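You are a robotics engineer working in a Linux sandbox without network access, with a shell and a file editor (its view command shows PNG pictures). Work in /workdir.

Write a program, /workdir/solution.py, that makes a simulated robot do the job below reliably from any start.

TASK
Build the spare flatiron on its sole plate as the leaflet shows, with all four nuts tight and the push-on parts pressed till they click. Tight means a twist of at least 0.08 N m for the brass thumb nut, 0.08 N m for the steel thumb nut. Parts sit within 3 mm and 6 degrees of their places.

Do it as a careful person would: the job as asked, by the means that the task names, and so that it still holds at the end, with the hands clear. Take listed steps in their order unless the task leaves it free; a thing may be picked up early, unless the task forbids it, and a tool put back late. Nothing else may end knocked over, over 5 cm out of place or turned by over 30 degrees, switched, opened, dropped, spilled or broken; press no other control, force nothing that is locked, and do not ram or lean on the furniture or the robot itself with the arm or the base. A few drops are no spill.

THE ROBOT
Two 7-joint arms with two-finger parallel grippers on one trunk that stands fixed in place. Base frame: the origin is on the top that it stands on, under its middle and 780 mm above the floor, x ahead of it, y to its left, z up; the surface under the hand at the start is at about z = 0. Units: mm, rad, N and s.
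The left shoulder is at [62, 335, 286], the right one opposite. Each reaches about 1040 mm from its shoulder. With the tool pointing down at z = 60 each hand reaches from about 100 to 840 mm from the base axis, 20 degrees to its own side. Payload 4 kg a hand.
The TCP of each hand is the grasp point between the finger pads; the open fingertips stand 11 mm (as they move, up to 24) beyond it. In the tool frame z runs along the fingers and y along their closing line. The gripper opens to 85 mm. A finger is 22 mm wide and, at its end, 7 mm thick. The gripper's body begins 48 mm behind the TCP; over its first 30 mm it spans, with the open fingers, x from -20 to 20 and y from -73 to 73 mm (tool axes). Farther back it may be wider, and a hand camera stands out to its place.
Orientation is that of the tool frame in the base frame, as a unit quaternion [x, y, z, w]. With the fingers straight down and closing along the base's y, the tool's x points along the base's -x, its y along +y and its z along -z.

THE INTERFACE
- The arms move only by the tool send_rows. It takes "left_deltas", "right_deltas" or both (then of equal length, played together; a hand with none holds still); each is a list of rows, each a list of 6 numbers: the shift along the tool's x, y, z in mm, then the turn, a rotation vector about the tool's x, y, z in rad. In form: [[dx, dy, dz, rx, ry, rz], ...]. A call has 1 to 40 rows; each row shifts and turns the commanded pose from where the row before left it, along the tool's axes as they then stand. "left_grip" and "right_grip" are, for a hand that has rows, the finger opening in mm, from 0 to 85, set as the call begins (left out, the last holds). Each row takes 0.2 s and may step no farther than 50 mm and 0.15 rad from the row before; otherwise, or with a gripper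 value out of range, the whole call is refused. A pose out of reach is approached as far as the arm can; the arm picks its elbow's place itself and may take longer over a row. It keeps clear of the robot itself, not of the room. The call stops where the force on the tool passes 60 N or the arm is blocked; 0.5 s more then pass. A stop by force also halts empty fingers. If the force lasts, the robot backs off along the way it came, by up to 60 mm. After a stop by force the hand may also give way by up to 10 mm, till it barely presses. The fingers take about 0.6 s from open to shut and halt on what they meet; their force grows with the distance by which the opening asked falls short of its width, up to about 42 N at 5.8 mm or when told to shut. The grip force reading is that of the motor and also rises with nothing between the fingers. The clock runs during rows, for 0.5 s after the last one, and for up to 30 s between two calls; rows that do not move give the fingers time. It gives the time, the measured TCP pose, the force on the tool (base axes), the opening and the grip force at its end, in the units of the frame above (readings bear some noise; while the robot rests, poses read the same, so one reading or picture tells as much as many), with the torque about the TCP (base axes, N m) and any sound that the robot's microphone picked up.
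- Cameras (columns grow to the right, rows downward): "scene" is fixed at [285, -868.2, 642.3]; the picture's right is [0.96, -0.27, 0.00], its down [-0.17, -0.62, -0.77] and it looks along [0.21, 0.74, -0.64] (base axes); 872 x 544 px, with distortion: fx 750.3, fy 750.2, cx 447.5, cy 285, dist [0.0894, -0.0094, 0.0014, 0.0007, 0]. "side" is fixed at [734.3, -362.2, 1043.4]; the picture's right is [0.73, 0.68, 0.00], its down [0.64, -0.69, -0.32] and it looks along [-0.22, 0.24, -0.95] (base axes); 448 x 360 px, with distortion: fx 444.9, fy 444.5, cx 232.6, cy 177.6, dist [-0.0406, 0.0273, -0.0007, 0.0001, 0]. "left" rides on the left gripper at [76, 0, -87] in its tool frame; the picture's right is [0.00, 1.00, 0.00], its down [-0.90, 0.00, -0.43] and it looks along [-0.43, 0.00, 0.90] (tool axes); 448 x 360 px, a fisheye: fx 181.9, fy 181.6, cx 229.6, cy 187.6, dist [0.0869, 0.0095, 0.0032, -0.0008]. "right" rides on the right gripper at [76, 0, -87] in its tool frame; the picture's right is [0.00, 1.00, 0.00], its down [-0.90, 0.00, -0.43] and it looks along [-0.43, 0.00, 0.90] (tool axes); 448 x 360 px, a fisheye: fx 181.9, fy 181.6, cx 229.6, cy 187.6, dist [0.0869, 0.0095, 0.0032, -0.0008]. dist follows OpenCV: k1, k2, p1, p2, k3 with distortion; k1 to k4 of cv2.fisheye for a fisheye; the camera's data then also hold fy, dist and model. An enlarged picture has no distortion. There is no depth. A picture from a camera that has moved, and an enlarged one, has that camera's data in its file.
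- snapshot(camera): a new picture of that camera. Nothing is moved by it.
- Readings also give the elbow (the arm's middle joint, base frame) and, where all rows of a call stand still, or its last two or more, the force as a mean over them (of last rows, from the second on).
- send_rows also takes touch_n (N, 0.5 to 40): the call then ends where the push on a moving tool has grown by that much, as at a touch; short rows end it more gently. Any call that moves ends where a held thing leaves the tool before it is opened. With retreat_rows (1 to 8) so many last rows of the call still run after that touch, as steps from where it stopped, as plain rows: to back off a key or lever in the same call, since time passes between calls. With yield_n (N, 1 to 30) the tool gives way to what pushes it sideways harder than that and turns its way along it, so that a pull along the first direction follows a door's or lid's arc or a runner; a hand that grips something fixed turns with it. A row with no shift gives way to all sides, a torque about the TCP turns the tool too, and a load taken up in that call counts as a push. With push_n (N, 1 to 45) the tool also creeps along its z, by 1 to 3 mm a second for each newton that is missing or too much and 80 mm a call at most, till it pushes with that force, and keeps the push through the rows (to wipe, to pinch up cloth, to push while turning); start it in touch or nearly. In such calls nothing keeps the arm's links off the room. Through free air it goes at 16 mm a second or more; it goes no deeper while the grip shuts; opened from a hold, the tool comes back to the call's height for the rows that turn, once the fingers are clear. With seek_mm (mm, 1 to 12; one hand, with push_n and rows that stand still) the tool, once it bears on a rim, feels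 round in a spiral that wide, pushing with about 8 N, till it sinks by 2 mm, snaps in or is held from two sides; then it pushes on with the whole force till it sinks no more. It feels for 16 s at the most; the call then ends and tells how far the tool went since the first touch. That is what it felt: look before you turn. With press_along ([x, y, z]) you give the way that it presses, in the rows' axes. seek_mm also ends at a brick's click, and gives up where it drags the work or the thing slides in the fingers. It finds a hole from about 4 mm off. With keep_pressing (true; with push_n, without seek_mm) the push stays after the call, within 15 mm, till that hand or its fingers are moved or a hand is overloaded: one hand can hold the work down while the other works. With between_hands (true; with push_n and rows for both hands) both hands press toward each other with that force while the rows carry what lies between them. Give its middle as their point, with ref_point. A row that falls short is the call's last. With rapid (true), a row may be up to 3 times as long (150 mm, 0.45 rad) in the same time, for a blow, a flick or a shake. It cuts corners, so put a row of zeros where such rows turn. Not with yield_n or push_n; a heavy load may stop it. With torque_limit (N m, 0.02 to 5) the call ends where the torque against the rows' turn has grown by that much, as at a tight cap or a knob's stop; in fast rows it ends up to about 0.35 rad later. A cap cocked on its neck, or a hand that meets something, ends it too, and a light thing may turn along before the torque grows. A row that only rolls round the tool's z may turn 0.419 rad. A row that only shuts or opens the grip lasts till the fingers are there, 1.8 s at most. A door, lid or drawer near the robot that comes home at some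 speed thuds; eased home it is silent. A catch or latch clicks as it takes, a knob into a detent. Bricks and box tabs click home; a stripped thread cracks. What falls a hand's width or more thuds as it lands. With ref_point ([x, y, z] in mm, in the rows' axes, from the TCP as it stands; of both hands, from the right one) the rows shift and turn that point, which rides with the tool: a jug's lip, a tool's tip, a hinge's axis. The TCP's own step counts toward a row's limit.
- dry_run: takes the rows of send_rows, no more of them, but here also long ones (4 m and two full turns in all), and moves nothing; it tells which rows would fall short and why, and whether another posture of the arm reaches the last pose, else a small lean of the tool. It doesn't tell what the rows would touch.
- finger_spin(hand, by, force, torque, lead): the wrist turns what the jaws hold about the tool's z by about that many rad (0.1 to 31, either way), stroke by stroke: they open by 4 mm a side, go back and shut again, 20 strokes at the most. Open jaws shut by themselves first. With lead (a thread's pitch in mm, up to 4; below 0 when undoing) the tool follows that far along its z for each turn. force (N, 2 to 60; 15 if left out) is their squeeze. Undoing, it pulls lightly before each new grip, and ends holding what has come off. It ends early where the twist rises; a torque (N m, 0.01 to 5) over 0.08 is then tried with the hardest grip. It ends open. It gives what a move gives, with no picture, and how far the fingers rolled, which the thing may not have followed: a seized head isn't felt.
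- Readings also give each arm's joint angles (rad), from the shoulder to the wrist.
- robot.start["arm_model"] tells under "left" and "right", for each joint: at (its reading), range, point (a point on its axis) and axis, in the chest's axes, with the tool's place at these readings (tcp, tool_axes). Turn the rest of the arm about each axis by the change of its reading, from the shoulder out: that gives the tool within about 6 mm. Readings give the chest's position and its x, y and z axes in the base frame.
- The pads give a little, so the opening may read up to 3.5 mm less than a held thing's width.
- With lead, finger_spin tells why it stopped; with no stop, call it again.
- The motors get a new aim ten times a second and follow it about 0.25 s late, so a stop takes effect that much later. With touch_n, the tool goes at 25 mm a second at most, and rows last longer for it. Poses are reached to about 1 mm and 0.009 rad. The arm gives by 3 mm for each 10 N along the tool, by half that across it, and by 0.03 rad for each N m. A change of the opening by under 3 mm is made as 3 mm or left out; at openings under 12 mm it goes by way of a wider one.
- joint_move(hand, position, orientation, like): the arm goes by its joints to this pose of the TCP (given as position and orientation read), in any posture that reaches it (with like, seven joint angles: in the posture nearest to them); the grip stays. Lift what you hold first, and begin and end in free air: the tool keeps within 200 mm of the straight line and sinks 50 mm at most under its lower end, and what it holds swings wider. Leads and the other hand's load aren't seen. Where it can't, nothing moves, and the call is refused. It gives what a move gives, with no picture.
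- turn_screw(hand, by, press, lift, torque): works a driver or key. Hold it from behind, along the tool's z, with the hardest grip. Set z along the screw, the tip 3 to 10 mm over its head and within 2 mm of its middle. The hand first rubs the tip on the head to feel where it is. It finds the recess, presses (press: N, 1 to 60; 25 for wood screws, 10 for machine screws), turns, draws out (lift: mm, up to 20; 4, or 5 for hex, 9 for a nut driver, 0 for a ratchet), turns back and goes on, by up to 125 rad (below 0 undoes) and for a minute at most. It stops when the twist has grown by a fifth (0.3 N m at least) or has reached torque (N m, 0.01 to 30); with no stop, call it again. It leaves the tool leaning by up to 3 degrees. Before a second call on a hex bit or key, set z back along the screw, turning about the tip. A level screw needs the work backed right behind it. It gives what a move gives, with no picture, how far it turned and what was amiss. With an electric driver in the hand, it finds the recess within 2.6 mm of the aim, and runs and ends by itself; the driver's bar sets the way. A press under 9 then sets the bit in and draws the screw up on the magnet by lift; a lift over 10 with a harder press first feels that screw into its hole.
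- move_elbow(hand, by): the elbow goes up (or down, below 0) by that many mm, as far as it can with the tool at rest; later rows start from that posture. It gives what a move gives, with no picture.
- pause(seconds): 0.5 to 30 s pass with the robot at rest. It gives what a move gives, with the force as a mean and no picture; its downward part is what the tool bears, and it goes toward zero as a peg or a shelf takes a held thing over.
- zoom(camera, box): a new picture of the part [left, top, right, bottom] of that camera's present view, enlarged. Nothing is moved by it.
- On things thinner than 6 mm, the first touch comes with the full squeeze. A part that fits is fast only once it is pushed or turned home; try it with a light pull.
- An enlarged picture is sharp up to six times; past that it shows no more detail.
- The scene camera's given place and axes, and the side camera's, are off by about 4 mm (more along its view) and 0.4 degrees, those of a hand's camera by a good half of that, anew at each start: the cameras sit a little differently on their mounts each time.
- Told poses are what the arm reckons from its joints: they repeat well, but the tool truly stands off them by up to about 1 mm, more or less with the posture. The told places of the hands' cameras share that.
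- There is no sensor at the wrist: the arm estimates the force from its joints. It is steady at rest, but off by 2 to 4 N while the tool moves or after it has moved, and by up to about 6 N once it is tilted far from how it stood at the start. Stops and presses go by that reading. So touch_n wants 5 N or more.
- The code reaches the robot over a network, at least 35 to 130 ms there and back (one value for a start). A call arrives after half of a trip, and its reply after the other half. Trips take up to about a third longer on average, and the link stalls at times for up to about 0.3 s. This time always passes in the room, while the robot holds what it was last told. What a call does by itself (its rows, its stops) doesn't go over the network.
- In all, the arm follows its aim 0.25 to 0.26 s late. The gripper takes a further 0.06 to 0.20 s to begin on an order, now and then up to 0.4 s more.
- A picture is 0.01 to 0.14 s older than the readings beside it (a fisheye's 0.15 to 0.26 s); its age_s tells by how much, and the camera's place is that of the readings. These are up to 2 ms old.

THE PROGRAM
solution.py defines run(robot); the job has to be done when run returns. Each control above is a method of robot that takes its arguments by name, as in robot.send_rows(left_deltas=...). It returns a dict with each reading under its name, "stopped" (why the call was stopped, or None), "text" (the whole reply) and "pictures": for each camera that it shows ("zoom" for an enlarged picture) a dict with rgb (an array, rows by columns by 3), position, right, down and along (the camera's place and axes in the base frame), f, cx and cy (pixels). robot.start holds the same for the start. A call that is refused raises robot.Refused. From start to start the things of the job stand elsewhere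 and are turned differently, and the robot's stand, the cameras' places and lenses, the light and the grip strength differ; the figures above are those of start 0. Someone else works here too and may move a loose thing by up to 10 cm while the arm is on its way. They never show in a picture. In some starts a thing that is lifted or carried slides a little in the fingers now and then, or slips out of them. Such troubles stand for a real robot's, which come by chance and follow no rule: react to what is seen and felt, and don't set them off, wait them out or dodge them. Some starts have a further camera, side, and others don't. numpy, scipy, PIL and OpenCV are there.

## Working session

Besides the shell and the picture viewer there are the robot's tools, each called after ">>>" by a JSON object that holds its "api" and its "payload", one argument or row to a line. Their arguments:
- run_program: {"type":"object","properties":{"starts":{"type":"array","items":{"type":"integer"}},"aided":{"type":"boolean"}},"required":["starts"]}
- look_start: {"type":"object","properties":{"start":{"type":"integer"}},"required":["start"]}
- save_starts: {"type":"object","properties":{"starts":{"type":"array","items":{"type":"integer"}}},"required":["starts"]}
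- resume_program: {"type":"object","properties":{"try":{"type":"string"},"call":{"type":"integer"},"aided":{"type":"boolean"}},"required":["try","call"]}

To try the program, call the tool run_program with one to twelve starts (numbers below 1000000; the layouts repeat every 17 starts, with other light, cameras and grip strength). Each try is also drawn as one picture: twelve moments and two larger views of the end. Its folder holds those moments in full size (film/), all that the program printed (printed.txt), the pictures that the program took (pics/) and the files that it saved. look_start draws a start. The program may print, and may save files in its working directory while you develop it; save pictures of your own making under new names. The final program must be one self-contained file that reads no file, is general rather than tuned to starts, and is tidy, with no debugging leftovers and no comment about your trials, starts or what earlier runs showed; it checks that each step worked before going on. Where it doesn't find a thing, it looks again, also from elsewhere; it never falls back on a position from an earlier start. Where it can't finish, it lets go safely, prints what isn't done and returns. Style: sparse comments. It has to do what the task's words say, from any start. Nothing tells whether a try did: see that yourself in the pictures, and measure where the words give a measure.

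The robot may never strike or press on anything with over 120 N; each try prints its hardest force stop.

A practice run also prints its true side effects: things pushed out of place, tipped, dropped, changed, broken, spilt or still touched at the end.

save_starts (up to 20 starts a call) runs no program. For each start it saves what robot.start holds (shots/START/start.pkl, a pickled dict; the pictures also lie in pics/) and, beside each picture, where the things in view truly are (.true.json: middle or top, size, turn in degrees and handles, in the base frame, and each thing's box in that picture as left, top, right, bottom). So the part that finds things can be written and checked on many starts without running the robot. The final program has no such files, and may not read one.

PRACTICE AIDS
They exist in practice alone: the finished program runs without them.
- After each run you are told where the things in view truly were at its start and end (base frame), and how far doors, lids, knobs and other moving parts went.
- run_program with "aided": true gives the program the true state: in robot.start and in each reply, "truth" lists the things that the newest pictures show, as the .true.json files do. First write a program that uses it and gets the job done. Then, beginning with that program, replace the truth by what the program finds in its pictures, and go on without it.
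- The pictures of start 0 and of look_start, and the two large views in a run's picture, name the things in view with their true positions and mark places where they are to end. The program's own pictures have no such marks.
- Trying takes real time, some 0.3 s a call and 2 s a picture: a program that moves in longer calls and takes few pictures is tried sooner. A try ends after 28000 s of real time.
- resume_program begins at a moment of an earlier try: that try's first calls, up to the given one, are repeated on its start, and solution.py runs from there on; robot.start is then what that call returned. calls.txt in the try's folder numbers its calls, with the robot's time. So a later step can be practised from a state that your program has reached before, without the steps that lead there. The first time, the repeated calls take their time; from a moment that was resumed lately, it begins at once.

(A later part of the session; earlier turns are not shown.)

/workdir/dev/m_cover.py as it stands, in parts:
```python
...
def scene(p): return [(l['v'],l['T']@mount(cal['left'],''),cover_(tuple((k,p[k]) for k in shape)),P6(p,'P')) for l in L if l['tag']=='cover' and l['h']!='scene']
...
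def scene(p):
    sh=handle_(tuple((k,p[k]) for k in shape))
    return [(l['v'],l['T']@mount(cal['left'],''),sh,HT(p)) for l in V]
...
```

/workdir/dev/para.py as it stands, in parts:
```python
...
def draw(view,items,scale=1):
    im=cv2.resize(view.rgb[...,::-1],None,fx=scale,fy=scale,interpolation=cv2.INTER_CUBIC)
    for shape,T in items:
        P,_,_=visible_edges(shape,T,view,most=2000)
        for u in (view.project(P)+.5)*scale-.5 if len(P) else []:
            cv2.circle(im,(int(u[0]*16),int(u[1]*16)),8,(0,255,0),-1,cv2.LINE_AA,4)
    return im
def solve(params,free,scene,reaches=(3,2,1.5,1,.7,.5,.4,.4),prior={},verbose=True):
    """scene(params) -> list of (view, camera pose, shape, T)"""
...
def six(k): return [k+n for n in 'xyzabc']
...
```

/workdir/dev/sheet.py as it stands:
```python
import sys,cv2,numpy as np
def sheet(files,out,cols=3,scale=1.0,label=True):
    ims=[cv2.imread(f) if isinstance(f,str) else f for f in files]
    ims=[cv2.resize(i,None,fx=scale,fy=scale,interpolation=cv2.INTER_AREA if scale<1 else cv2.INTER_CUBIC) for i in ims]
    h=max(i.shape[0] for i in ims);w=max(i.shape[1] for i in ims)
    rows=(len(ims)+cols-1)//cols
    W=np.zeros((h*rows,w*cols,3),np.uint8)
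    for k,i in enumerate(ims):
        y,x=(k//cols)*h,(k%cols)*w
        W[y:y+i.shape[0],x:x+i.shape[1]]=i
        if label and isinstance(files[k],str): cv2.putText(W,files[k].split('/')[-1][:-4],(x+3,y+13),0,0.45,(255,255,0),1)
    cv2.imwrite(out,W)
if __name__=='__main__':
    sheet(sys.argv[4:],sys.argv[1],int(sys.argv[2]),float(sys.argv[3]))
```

```bash
cd /workdir && cat src/a_geom.py src/c_view.py
```

```text
import numpy as np
import cv2
from scipy.spatial import ConvexHull
from scipy.spatial.transform import Rotation

X, Y, Z = np.eye(3)
rad = np.radians


def unit(v):
    v = np.asarray(v, float)
    return v / np.maximum(np.linalg.norm(v, axis=-1, keepdims=True), 1e-12)


def turn(axis, angle=1.0):
    return cv2.Rodrigues(np.asarray(axis, float) * angle)[0]


def rotvec(R):
    return Rotation.from_matrix(R).as_rotvec()


def angle(a, b):
    return np.arccos(np.clip(np.dot(unit(a), unit(b)), -1, 1))


def pose(R=None, p=(0, 0, 0)):
    T = np.eye(4)
    T[:3, 3] = p
    if R is not None:
        T[:3, :3] = R
    return T


def shift(x, y, z):
    return pose(None, (x, y, z))


def inv(T):
    return pose(T[:3, :3].T, -T[:3, :3].T @ T[:3, 3])


def carry(T, points):
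    return np.asarray(points, float) @ T[:3, :3].T + T[:3, 3]


def moved(T, d=(0, 0, 0), w=(0, 0, 0)):
    """T shifted by d and turned by w about its own origin, both in base axes."""
    return pose(turn(w) @ T[:3, :3], T[:3, 3] + d)


def swing(a, b):
    """The smallest rotation that takes direction a to direction b."""
    axis = np.cross(unit(a), unit(b))
    if np.linalg.norm(axis) < 1e-9:
        axis = np.cross(a, X if abs(unit(a)[0]) < 0.9 else Y)
    return turn(unit(axis), angle(a, b))


def downward(yaw):
    c, s = np.cos(yaw), np.sin(yaw)
    return np.array([[c, s, 0], [s, -c, 0], [0, 0, -1.0]])


def heading(v):
    return np.arctan2(v[1], v[0])


def circle(r, n=32):
    a = np.arange(n) * 2 * np.pi / n
    return r * np.c_[np.cos(a), np.sin(a)]


def oblong(hx, hy, r, n=3):
    points = []
    for k, (sx, sy) in enumerate(((1, 1), (-1, 1), (-1, -1), (1, -1))):
        a = (k + np.linspace(0, 1, n + 1)) * np.pi / 2
        points.append(np.c_[sx * (hx - r) + r * np.cos(a), sy * (hy - r) + r * np.sin(a)])
    return np.vstack(points)


def mirrored(half):
    half = np.array(half, float)
    return np.vstack([half[::-1], half * [1, -1]])


def ring(outline, z):
    return np.c_[outline, np.full(len(outline), float(z))]


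class Shape:
    """A body made of convex lofts: its edges, coloured skin points and hulls."""

    def __init__(self, step=1.0):
        self.step = step
        self.edges = np.zeros((0, 14))
        self.skin = np.zeros((0, 6))
        self.colours = np.zeros(0, 'U8')
        self.corners = np.zeros((0, 3))
        self.hulls = []

    def _edge(self, a, b, n1, n2, crease):
        rows = []
        for a, b, n1, n2, crease in zip(a, b, n1, n2, crease):
            length = np.linalg.norm(b - a)
            k = max(1, int(round(length / self.step)))
            rest = np.r_[unit(b - a), n1, n2, crease, length / k]
            rows.append(np.c_[a + np.outer((np.arange(k) + 0.5) / k, b - a), np.tile(rest, (k, 1))])
        self.edges = np.vstack([self.edges] + rows)

    def _paint(self, points, normals, colour):
        self.skin = np.vstack([self.skin, np.c_[points, np.broadcast_to(normals, points.shape)]])
        self.colours = np.r_[self.colours, [colour] * len(points)]

    def loft(self, rings, colour='', at=np.eye(4), lines=(), sharp=50):
        r = carry(at, np.array(rings))
        after = np.roll(r, -1, 1)
        sides = unit(np.cross(after[1:] - r[:-1], r[1:] - after[:-1]))
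        up = np.broadcast_to(at[:3, 2], r[:1].shape)
        faces = np.concatenate([-up, sides, up])
        limit = np.cos(rad(sharp))
        for k in range(len(r)):
            crease = (np.sum(faces[k] * faces[k + 1], 1) < limit) | (k in lines)
            self._edge(r[k], after[k], faces[k], faces[k + 1], crease)
        for k, n in enumerate(sides):
            before = np.roll(n, 1, 0)
            self._edge(r[k], r[k + 1], before, n, np.sum(before * n, 1) < limit)
            height = np.linalg.norm(r[k + 1] - r[k], axis=1).mean()
            for j in range(len(n)):
                width = np.linalg.norm(after[k, j] - r[k, j])
                for s in self._spread(width):
                    t = self._spread(height)[:, None]
                    low, high = (r[i, j] + s * (after[i, j] - r[i, j]) for i in (k, k + 1))
                    self._paint(low + t * (high - low), n[j], colour)
        for k, normal in ((0, -at[:3, 2]), (-1, at[:3, 2])):
            middle = r[k].mean(0)
            rim = np.vstack([a + np.outer(self._spread(np.linalg.norm(b - a)), b - a)
                             for a, b in zip(r[k], after[k])])
            for s in (0.55, 0.8):
                self._paint(middle + s * (rim - middle), normal, colour)
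        points = r.reshape(-1, 3)
        self.corners = np.vstack([self.corners, points])
        self.hulls.append(np.unique(ConvexHull(points).equations.round(3), axis=0))
        return self

    def _spread(self, length):
        k = max(1, int(round(length / (2.5 * self.step))))
        return (np.arange(k) + 0.5) / k

    def lathe(self, profile, colour='', at=np.eye(4), lines=(), n=32):
        return self.loft([ring(circle(r, n), z) for r, z in profile], colour, at, lines)

    def prism(self, outline, z0, z1, colour='', at=np.eye(4)):
        return self.loft([ring(outline, z0), ring(outline, z1)], colour, at)

    def mark(self, outline, z, x=0.0, y=0.0, side=1):
        """A line on a level face, such as the rim of a hole."""
        a = ring(np.asarray(outline) + [x, y], z)
        n = np.tile(Z * side, (len(a), 1))
        self._edge(a, np.roll(a, -1, 0), n, n, np.ones(len(a)))
        return self

    def blocks(self, points, eye, margin=-0.25):
        """Which points this body hides from the eye (all in its own frame)."""
        hidden = np.zeros(len(points), bool)
        for hull in self.hulls:
            near = points @ hull[:, :3].T + hull[:, 3] - margin
            far = hull[:, :3] @ eye + hull[:, 3] - margin
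            with np.errstate(divide='ignore', invalid='ignore'):
                t = near / (near - far)
            enter = np.where(near > 0, np.where(far < 0, t, 2), 0).max(1)
            leave = np.where((near <= 0) & (far > 0), t, 1).min(1)
            hidden |= enter < leave
        return hidden

    def contour(self, eye):
        """Indices of the edges that show from the eye."""
        e = self.edges
        ray = eye - e[:, :3]
        front1, front2 = np.sum(ray * e[:, 6:9], 1) > 0, np.sum(ray * e[:, 9:12], 1) > 0
        k = np.flatnonzero((front1 != front2) | (front1 & (e[:, 12] > 0)))
        return k[~self.blocks(e[k, :3], eye)]


class View:
    """A picture with its camera's pose and the bodies that may hide things in it."""

    def __init__(self, picture, camera, screens=()):
        self.rgb = picture['rgb']
        self.f, self.cx, self.cy = picture['f'], picture['cx'], picture['cy']
        self.fy, self.dist = picture.get('fy', self.f), picture.get('dist')
        self.fisheye = picture.get('model') == 'fisheye'
        self.camera, self.screens = camera, list(screens)
        self.cache = {}

    @property
    def eye(self):
        return self.camera[:3, 3]

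    def project(self, points):
        q = (np.asarray(points, float) - self.eye) @ self.camera[:3, :3]
        if self.fisheye:
            r = np.maximum(np.hypot(q[..., 0], q[..., 1]), 1e-9)
            a = np.arctan2(r, q[..., 2])
            k = a * np.polyval(np.r_[self.dist[::-1], 1], a * a) / r
        else:
            k = 1 / np.maximum(q[..., 2], 1e-3)
            if self.dist is not None:
                r2 = np.minimum((q[..., 0] ** 2 + q[..., 1] ** 2) * k * k, 2)
                k = k * (1 + self.dist[0] * r2 + self.dist[1] * r2 * r2)
        return np.stack([self.cx + self.f * k * q[..., 0], self.cy + self.fy * k * q[..., 1]], -1)

    def inside(self, uv, border=3):
        h, w = self.rgb.shape[:2]
        return ((uv[..., 0] > border) & (uv[..., 0] < w - 1 - border)
                & (uv[..., 1] > border) & (uv[..., 1] < h - 1 - border))

    def shows(self, points, screens=()):
        seen = self.inside(self.project(points))
        for shape, T, margin in self.screens + list(screens):
            back = inv(T)
            seen[seen] = ~shape.blocks(carry(back, points[seen]), carry(back, self.eye), margin)
        return seen

    def grain(self, point):
        """Millimetres per pixel at the point."""
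        ray = point - self.eye
        slant = 1 if self.fisheye else max(unit(ray) @ self.camera[:3, 2], 0.3) ** 1.5
        return np.linalg.norm(ray) * slant / self.f

    @staticmethod
    def pick(image, uv):
        flat = np.clip(uv.reshape(-1, 2), -9, 9000).astype(np.float32)
        n = len(flat)
        flat = np.resize(flat, (n // 512 + 1, 512, 2))
        out = cv2.remap(image, flat, None, cv2.INTER_LINEAR, borderMode=cv2.BORDER_REPLICATE)
        return out.reshape(-1, image.shape[2])[:n].reshape(uv.shape[:-1] + (-1,))

    def tensor(self, blur):
        """Colour gradients as (xx - yy, 2 xy, xx + yy), per blur length."""
        blur = float(2 ** (np.round(2 * np.log2(np.clip(blur, 1, 8))) / 2))
        if blur not in self.cache:
            tone = cv2.GaussianBlur(self.rgb.astype(np.float32), (0, 0), blur)
            tone = cv2.transform(np.log(tone + 40), OPPONENT)
            gx, gy = (cv2.Sobel(tone, -1, a, b, scale=(blur + 0.5) / 8) for a, b in ((1, 0), (0, 1)))
            xx, yy, xy = (cv2.transform(g, np.ones((1, 3))) for g in (gx * gx, gy * gy, gx * gy))
            self.cache[blur] = cv2.merge([xx - yy, 2 * xy, xx + yy])
        return self.cache[blur]

    def across(self, points, tangents):
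        """Directions across edges: in space, and as doubled angles in the picture."""
        normals = unit(np.cross(tangents, points - self.eye))
        t = unit(self.project(points + 0.1 * tangents) - self.project(points))
        return normals, np.c_[t[:, 1] ** 2 - t[:, 0] ** 2, -2 * t[:, 0] * t[:, 1]]

    def feel(self, points, tangents, reach):
        """For each edge point: its normal, the way to the best edge along it, and its strength."""
        normals, double = self.across(points, tangents)
        grain = self.grain(points.mean(0))
        blur = max(1.0, reach / grain / 9)
        step = blur * grain * 0.7
        k = int(np.ceil(reach / step)) + 1
        s = np.arange(-k, k + 1) * step
        t = self.pick(self.tensor(blur), self.project(points[:, None] + s[:, None] * normals[:, None]))
        aligned = np.sum(t[..., :2] * double[:, None], -1)
        g = np.sqrt(np.maximum(aligned + t[..., 2], 0))
        strength = (np.maximum(aligned, 0) / (t[..., 2] + FAINT ** 2))[:, 1:-1]
        strength = strength * ((g[:, 1:-1] >= g[:, :-2]) & (g[:, 1:-1] > g[:, 2:]))
        merit = strength * np.exp(-(s[1:-1] / reach) ** 2) * (g[:, 1:-1] + 1e-6) ** 0.25
        i, j = np.arange(len(points)), merit.argmax(1)
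        a, b, c = g[i, j], g[i, j + 1], g[i, j + 2]
        fine = np.clip((a - c) / np.minimum(a - 2 * b + c, -1e-9) / 2, -0.5, 0.5)
        return normals, s[j + 1] + fine * step, strength[i, j]


OPPONENT = np.array([[0.33, 0.34, 0.33], [1.0, -1.0, 0.0], [0.45, 0.45, -0.9]], np.float32)
FAINT = 0.02


def visible_edges(shape, T, view, screens=(), most=400):
    k = shape.contour(carry(inv(T), view.eye))
    k = k[view.shows(carry(T, shape.edges[k, :3]), screens)]
    k = k[np.linspace(0, len(k) - 1, min(most, len(k))).astype(int)]
    e = shape.edges[k]
    return carry(T, e[:, :3]), e[:, 3:6] @ T[:3, :3].T, k
```

```bash
cd /workdir && cat dev/base.py dev/para.py dev/m_cover.py dev/show.py
```

```text
import numpy as np, cv2, time, pickle
from scipy.spatial.transform import Rotation as Rot

def pose(R, p):
    T = np.eye(4); T[:3,:3] = R; T[:3,3] = p
    return T
def rv(v): return Rot.from_rotvec(v).as_matrix()
def down(yaw):
    c, s = np.cos(yaw), np.sin(yaw)
    return np.array([[c, s, 0], [s, -c, 0], [0, 0, -1.]])
class B:
    def __init__(s, robot):
        s.robot = robot; s.r = robot.start; s.log = []
    def T(s, h):
        return pose(Rot.from_quat(s.r[h+'_orientation']).as_matrix(), s.r[h+'_position'])
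    def call(s, name, **k):
        t = time.time()
        r = getattr(s.robot, name)(**k)
        if 'left_position' in r: s.r = r
        s.dt = time.time() - t
        return r
    def rows(s, A, Bt, step=40, ang=0.14):
        w = Rot.from_matrix(A[:3,:3].T @ Bt[:3,:3]).as_rotvec()
        d = Bt[:3,3] - A[:3,3]
        n = max(1, int(np.ceil(max(np.linalg.norm(d)/step, np.linalg.norm(w)/ang))))
        return [list((A[:3,:3] @ rv(w*i/n)).T @ d / n) + list(w/n) for i in range(n)]
    def go(s, h, T, step=40, grip=None, **k):
        rows = s.rows(s.T(h), T, step)
        if grip is not None: k[h+'_grip'] = grip
        r = s.call('send_rows', **{h+'_deltas': [[float(x) for x in q] for q in rows]}, **k)
        E = np.linalg.inv(T) @ s.T(h)
        if r['stopped'] or [k for k in r if 'reach' in k]: print('go', h, len(rows), 'err', (s.T(h)[:3,3]-T[:3,3]).round(2), Rot.from_matrix(E[:3,:3]).as_rotvec().round(4), 'F', r[h+'_contact_force'], 'w', r[h+'_width'], 'q', r[h+'_joint angles'], 't', r['time_s'], 'real', round(s.dt,2), r['stopped'], [k for k in r if 'reach' in k])
        return r
    def zoom(s, h, box):
        r = s.call('zoom', camera=h, box=box)
        p = r['pictures']['zoom']
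        print('zoom', box, p['rgb'].shape, p['f'], p['cx'], p['cy'], p['along'], 'real', round(s.dt,2), [t['name'] for t in r.get('truth', [])])
        s.log.append(dict(h=h, T=s.T(h), pic=p, truth=r.get('truth'), width=s.r[h+'_width']))
        return p
    def cam(s, h):
        p = s.robot.start['pictures'][h]
        T0 = pose(Rot.from_quat(s.robot.start[h+'_orientation']).as_matrix(), s.robot.start[h+'_position'])
        C0 = pose(np.array([p['right'], p['down'], p['along']]).T, p['position'])
        return s.T(h) @ np.linalg.inv(T0) @ C0
    def look(s, h, P, half, tag=None):
        p = s.robot.start['pictures'][h]; C = s.cam(h)
        q = C[:3,:3].T @ (np.array(P, float) - C[:3,3]); d = np.linalg.norm(q)
        th = np.arctan2(np.hypot(q[0], q[1]), q[2]); k = p['dist']
        rd = th*(1+k[0]*th**2+k[1]*th**4+k[2]*th**6+k[3]*th**8)/max(np.hypot(q[0], q[1]),1e-9)
        u, v = p['cx']+p['f']*rd*q[0], p['cy']+p['fy']*rd*q[1]
        r = max(half/d*p['f'], 16)
        box = [int(max(0,u-r)), int(max(0,v-r)), int(min(448,u+r)), int(min(360,v+r))]
        try: r = s.call('zoom', camera=h, box=box)
        except s.robot.Refused as e:
            print('refused', box, e); return
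        s.log.append(dict(h=h, T=s.T(h), pic=r['pictures']['zoom'], tag=tag, box=box, width=s.r[h+'_width'], q=s.r[h+'_joint angles']))
    def save(s, name='log.pkl'):
        pickle.dump(s.log, open(name, 'wb'))
import sys,pickle
import numpy as np
for f in ('a_geom','c_view'): exec(open(f'/workdir/src/{f}.py').read())
sys.path.insert(0,'/workdir/dev')
from sheet import sheet
np.set_printoptions(suppress=True,linewidth=200,precision=2)
def campose(p): return pose(np.array([p['right'],p['down'],p['along']]).T,p['position'])
a_=np.arctan2(.4307,.9025)
MOUNT=pose(np.array([[0,1,0],[-np.cos(a_),0,-np.sin(a_)],[-np.sin(a_),0,np.cos(a_)]]).T,[75.7,0,-86.8])
def draw(view,items,scale=1):
    im=cv2.resize(view.rgb[...,::-1],None,fx=scale,fy=scale,interpolation=cv2.INTER_CUBIC)
    for shape,T in items:
        P,_,_=visible_edges(shape,T,view,most=2000)
        for u in (view.project(P)+.5)*scale-.5 if len(P) else []:
            cv2.circle(im,(int(u[0]*16),int(u[1]*16)),8,(0,255,0),-1,cv2.LINE_AA,4)
    return im
def solve(params,free,scene,reaches=(3,2,1.5,1,.7,.5,.4,.4),prior={},verbose=True):
    """scene(params) -> list of (view, camera pose, shape, T)"""
    p=dict(params); p0=dict(params)
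    for reach in reaches:
        S=scene(p); obs=[]
        for v,C,sh,T in S:
            v.camera=C
            P,t,k=visible_edges(sh,T,v)
            if len(P)<3: obs.append(None); continue
            m,o,w=v.feel(P,t,reach)
            Ci=inv(C)
            obs.append((k,m@C[:3,:3],carry(Ci,P),o,w*np.maximum(0,1-(o/reach/1.2)**2)**2))
        J=[]
        for n in free:
            q=dict(p); q[n]+=1e-4; col=[]
            for (v,C,sh,T),ob in zip(scene(q),obs):
                if ob is None: continue
                try: d=np.sum((carry(inv(C)@T,sh.edges[ob[0],:3])-ob[2])*ob[1],1)/1e-4
                except IndexError: d=np.zeros(len(ob[0]))
                d[np.abs(d)>500]=0
                col.append(d)
            J.append(np.concatenate(col))
        J=np.array(J).T; o=np.concatenate([x[3] for x in obs if x]); w0=np.concatenate([x[4] for x in obs if x])
        lam=np.array([(.3/prior.get(n,5))**2*10 for n in free]); dev=np.array([p[n]-p0[n] for n in free]); d=np.zeros(len(free))
        for it in range(4):
            w=w0/(1+((o-J@d)/(reach/3))**2)
            H=J.T@(J*w[:,None])+np.diag(lam)
            d=np.linalg.solve(H,J.T@(w*o)-lam*dev)
        for n,x in zip(free,d): p[n]+=x
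    sd=np.sqrt(np.diag(np.linalg.inv(H)))*.3
    if verbose: print(' '.join(f'{n}={p[n]:.2f}({s:.2f})' for n,s in zip(free,sd)),'| rms',np.sqrt(np.sum(w0*o*o)/w0.sum()).round(3),'support',w0.mean().round(2))
    return p
def P6(p,k): return pose(turn(rad(np.array([p.get(k+n,0) for n in('a','b','c')]))),[p.get(k+n,0) for n in 'xyz'])
def six(k): return [k+n for n in 'xyzabc']
from functools import lru_cache
def tipz(w): return 11+np.sqrt(57.27**2-(w/2-5.78)**2)-np.sqrt(57.27**2-36.72**2)
@lru_cache(200)
def pads(w):
    hx,r,th,ln=10.92,4.7,6.55,37.5
    a=np.linspace(0,np.pi/2,5)
    out=np.vstack([[[-hx,-ln],[hx,-ln]],np.c_[hx-r+r*np.cos(a),-r+r*np.sin(a)],np.c_[-hx+r-r*np.sin(a),-r+r*np.cos(a)]])
    s=Shape(.7); R=np.array([[1,0,0],[0,0,-1],[0,1,0]])
    s.prism(out,-th-w/2-.15,-w/2-.15,at=pose(R,[0,0,tipz(w)])).prism(out,w/2+.15,th+w/2+.15,at=pose(R,[0,0,tipz(w)]))
    e=s.edges; z=e[:,2]-tipz(w)
    s.edges=e[~((abs(e[:,1])>w/2+th)&(z<-7))&(z>-30)]
    return s
@lru_cache(200)
def mask(w):
    s=Shape(50)
    for k in (-1,1):
        s.prism(oblong(11,7,.1,1)+[0,k*(w/2+7)],tipz(w)-38,tipz(w)); s.prism(oblong(20,16,.1,1)+[0,k*(w/2+17)],-80,tipz(w)-37)
    return s
def mount(p,k): return pose(P6(p,k)[:3,:3]@MOUNT[:3,:3],MOUNT[:3,3]+P6(p,k)[:3,3])
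def calib(L,h,sig=.6):
    V=[(View(l['pic'],None),round(l['width']/5)*5) for l in L if l['tag']=='finger' and l['h']==h]
    p={n:0 for n in six('')}
    sc=lambda p:[(v,mount(p,''),pads(w),np.eye(4)) for v,w in V]
    p=solve(p,list('xyz'),sc,(4,3,2.5,2,1.5),verbose=False)
    p=solve(p,six(''),sc,(1,.7,.5,.4,.3),dict(x=9,y=9,z=9,a=sig,b=sig,c=sig))
    return p
def load(run):
    L=pickle.load(open(f'/workdir/runs/{run}/log.pkl','rb'))
    for l in L:
        l['v']=View(l['pic'],campose(l['pic']))
        if l['h']!='scene':
            l['tool']=campose(l['pic'])@inv(MOUNT); l['v'].screens=[(mask(round(l['width'])),l['tool'],1.5)]
    return L
exec(open('/workdir/dev/para.py').read())
L=load('007_start0'); cal=pickle.load(open('/workdir/dev/cal0.pkl','rb'))
top=np.array([(-91.7,24.8),(-87.6,28.9),(-30,28.95),(-15,28.75),(0,27.8),(15,26.05),(30,23.5),(45,20.2),(60,16.1),(75.8,10.85)])
bot=np.array([(-95,39),(-91,43),(-30,43),(-15,42.6),(0,41.3),(15,38.8),(35,33.8),(55,27),(78,16.5),(102,1.5)])
p=dict(band=9,rl=3.4,r0=7.2,ins=0,l=56,Px=618-2.5,Py=200-2.5,Pz=49,Pc=45,Pa=0,Pb=0)
shape=['band','rl','r0','ins','l']
@lru_cache(50)
def cover_(items):
    p=dict(items); t=mirrored(top-np.c_[np.r_[-1,-1,[0]*7,1],np.ones(10)]*p['ins'])
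    s=Shape(1.5).prism(t,-p['band'],0).loft([ring(mirrored(bot),-40),ring(t,-p['band'])])
    for x,y,r in ((p['l'],0,p['rl']),(-p['l'],0,p['rl']),(0,0,p['r0'])): s.mark(circle(r,24),0,x,y)
    return s
def scene(p): return [(l['v'],l['T']@mount(cal['left'],''),cover_(tuple((k,p[k]) for k in shape)),P6(p,'P')) for l in L if l['tag']=='cover' and l['h']!='scene']
p=solve(p,['Px','Py','Pz','Pc'],scene,(3,2,1.5,1))
p=solve(p,six('P')+shape[:-1],scene,(1.5,1,.7,.5))
S=scene(p); ims=[draw(S[i][0],[S[i][2:]]) for i in (0,3,4,7)]
# handle
p=dict(x0=-70,x1=78,hy=11,z0=46,z1=64,r=5,R=13.5,h1=14,Rn=11,h2=36,Rt=12,ar=9,ah=1.5,apr=3,aph=12,br=10,bh=1.5,cr=6,chh=3.5,bpr=2,bph=9.5)
shape=list(p)
@lru_cache(50)
def handle_(items):
    p=dict(items); s=Shape(1.5); r=p['r']; mid=(p['x0']+p['x1'])/2; hx=(p['x1']-p['x0'])/2
    rr=[(r*(1-np.sin(a)),r*(1-np.cos(a))) for a in np.linspace(0,np.pi/2,4)]
    rings=[(i,p['z0']+h) for i,h in rr]+[(i,p['z1']-h) for i,h in rr[::-1]]
    s.loft([ring(oblong(hx-i,p['hy']-i,max(r-i,.3))+[mid,0],z) for i,z in rings])
    for x in (-56,56): s.lathe([(p['R'],0),(p['R'],p['h1']),(p['Rn'],p['h2'])],at=shift(x,0,0)).lathe([(p['Rn'],p['h2']),(p['Rt'],p['z0']+2)],at=shift(x,0,0))
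    a=shift(-56,0,p['z1']);b=shift(56,0,p['z1'])
    s.lathe([(p['ar'],-1),(p['ar'],p['ah'])],at=a).lathe([(p['apr'],p['ah']),(p['apr'],p['aph']-2),(p['apr']-1.3,p['aph'])],at=a,n=16)
    s.lathe([(p['br'],-1),(p['br'],p['bh'])],at=b).lathe([(p['cr'],p['bh']),(p['cr'],p['chh'])],at=b).lathe([(p['bpr'],p['chh']),(p['bpr'],p['bph']-2),(p['bpr']-1.1,p['bph'])],at=b,n=16)
    return s
R0=turn(Z,rad(-129))@turn(X,rad(91))
def HT(p): return pose(P6(p,'H')[:3,:3]@R0,P6(p,'H')[:3,3])
c=np.array([749,-26,22])-R0@[4,0,38]
p.update(Hx=c[0],Hy=c[1],Hz=c[2],Ha=0,Hb=0,Hc=0)
M=load('007_start10'); K=load('005_start0')
p.update(Sx=742-2.8,Sy=71-2.8,Sz=9,Sa=0,Sb=0,Sc=45)
V=[l for l in L if l['tag']=='handle' and l['h']!='scene']+[l for l in K if l['tag']=='handle_d']
def scene(p):
    sh=handle_(tuple((k,p[k]) for k in shape))
    return [(l['v'],l['T']@mount(cal['left'],''),sh,HT(p)) for l in V]
S=scene(p); ims+=[draw(S[i][0],[S[i][2:]]) for i in (0,3,4,7)]
sheet(ims,'pics/s2.png',4,1)
pickle.dump(p,open('/tmp/h.pkl','wb'))
import pickle,cv2,sys,numpy as np
sys.path.insert(0,'/workdir/dev')
from sheet import sheet
def show(L,idx,cols,scale,out='/workdir/pics/s.png'):
    def lab(i):
        im=L[i]['pic']['rgb'][...,::-1].copy(); cv2.putText(im,f"{i} f{L[i]['pic']['f']:.0f}",(3,16),0,0.6,(255,255,0),1); return im
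    sheet([lab(i) for i in idx],out,cols,scale)
if __name__=='__main__':
    L=pickle.load(open(sys.argv[1],'rb'))
    show(L,eval(sys.argv[4]),int(sys.argv[2]),float(sys.argv[3]))
```

View /workdir/pics/s.png

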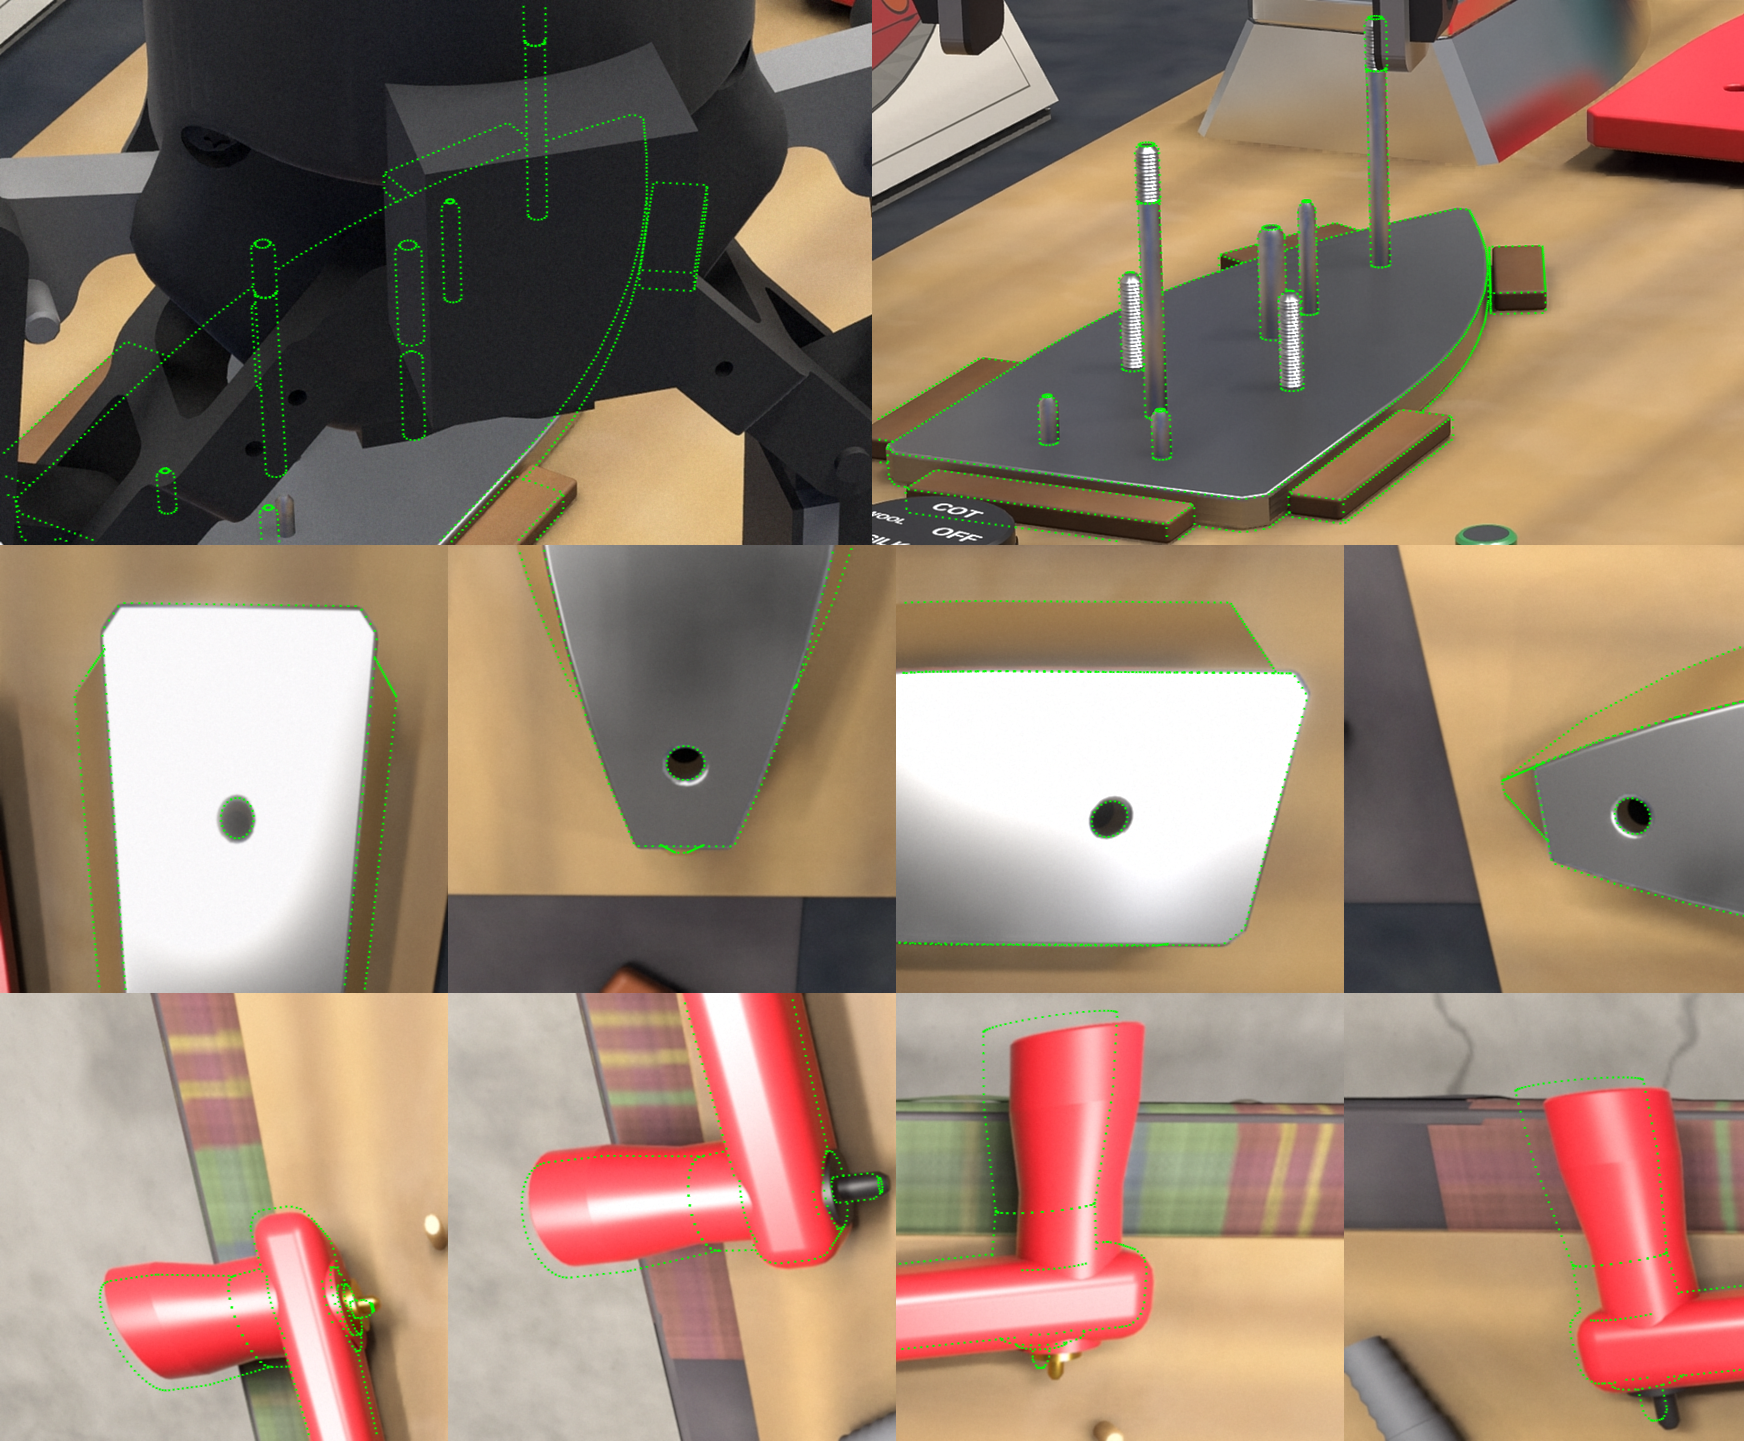

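View /workdir/start0/pics/000_scene.png

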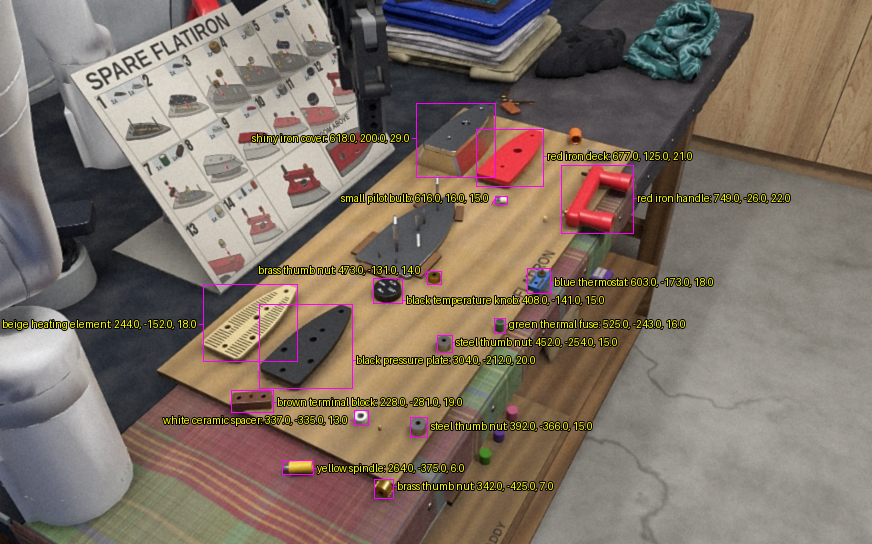

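```bash
cd /workdir && cat dev/sheet.py && cat >> dev/m_cover.py <<'EOF'
V=[l for l in L if l['tag']=='handle' and l['h']!='scene']
p=solve(p,six('H'),scene,(8,6,5,4,3,2,1.5,1))
p=solve(p,six('H')+[s for s in shape if s not in ('r',)],scene,(2.5,2,1.5,1,.7,.5,.4))
S=scene(p); ims=[draw(S[i][0],[S[i][2:]]) for i in range(8)]
sheet(ims,'pics/s2.png',4,1)
print(len(S))
EOF
python3 dev/m_cover.py; python3 -c "
import cv2
for k in 'abc':
    print(cv2.imread(f'/workdir/pics/leaflet_{k}.png').shape)
"
```

```text
import sys,cv2,numpy as np
def sheet(files,out,cols=3,scale=1.0,label=True):
    ims=[cv2.imread(f) if isinstance(f,str) else f for f in files]
    ims=[cv2.resize(i,None,fx=scale,fy=scale,interpolation=cv2.INTER_AREA if scale<1 else cv2.INTER_CUBIC) for i in ims]
    h=max(i.shape[0] for i in ims);w=max(i.shape[1] for i in ims)
    rows=(len(ims)+cols-1)//cols
    W=np.zeros((h*rows,w*cols,3),np.uint8)
    for k,i in enumerate(ims):
        y,x=(k//cols)*h,(k%cols)*w
        W[y:y+i.shape[0],x:x+i.shape[1]]=i
        if label and isinstance(files[k],str): cv2.putText(W,files[k].split('/')[-1][:-4],(x+3,y+13),0,0.45,(255,255,0),1)
    cv2.imwrite(out,W)
if __name__=='__main__':
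    sheet(sys.argv[4:],sys.argv[1],int(sys.argv[2]),float(sys.argv[3]))
Px=615.67(0.02) Py=197.67(0.02) Pz=47.96(0.03) Pc=44.74(0.01) | rms 0.376 support 0.63
Px=615.48(0.03) Py=197.86(0.03) Pz=48.82(0.05) Pa=-0.27(0.03) Pb=-0.07(0.04) Pc=44.94(0.01) band=5.79(0.21) rl=3.78(0.03) r0=7.80(0.04) ins=0.67(0.01) | rms 0.159 support 0.7
Hx=778.23(0.02) Hy=-49.25(0.02) Hz=23.66(0.06) Ha=-1.09(0.06) Hb=-1.77(0.07) Hc=0.06(0.01) | rms 0.354 support 0.5
Hx=778.29(0.04) Hy=-49.41(0.03) Hz=23.59(0.08) Ha=-1.77(0.07) Hb=-2.29(0.08) Hc=0.06(0.02) x0=-71.08(0.11) x1=76.44(0.22) hy=10.37(0.12) z0=46.53(0.05) z1=63.97(0.04) R=13.17(0.04) h1=12.94(0.68) Rn=11.38(0.04) h2=32.04(0.27) Rt=12.28(0.10) ar=11.55(0.10) ah=0.25(0.05) apr=3.73(0.10) aph=11.57(0.11) br=11.55(0.23) bh=0.18(0.05) cr=7.41(0.13) chh=3.41(0.06) bpr=1.37(0.10) bph=9.58(0.08) | rms 0.127 support 0.39
12
(1100, 1250, 3)
(1100, 1250, 3)
(650, 2400, 3)
```

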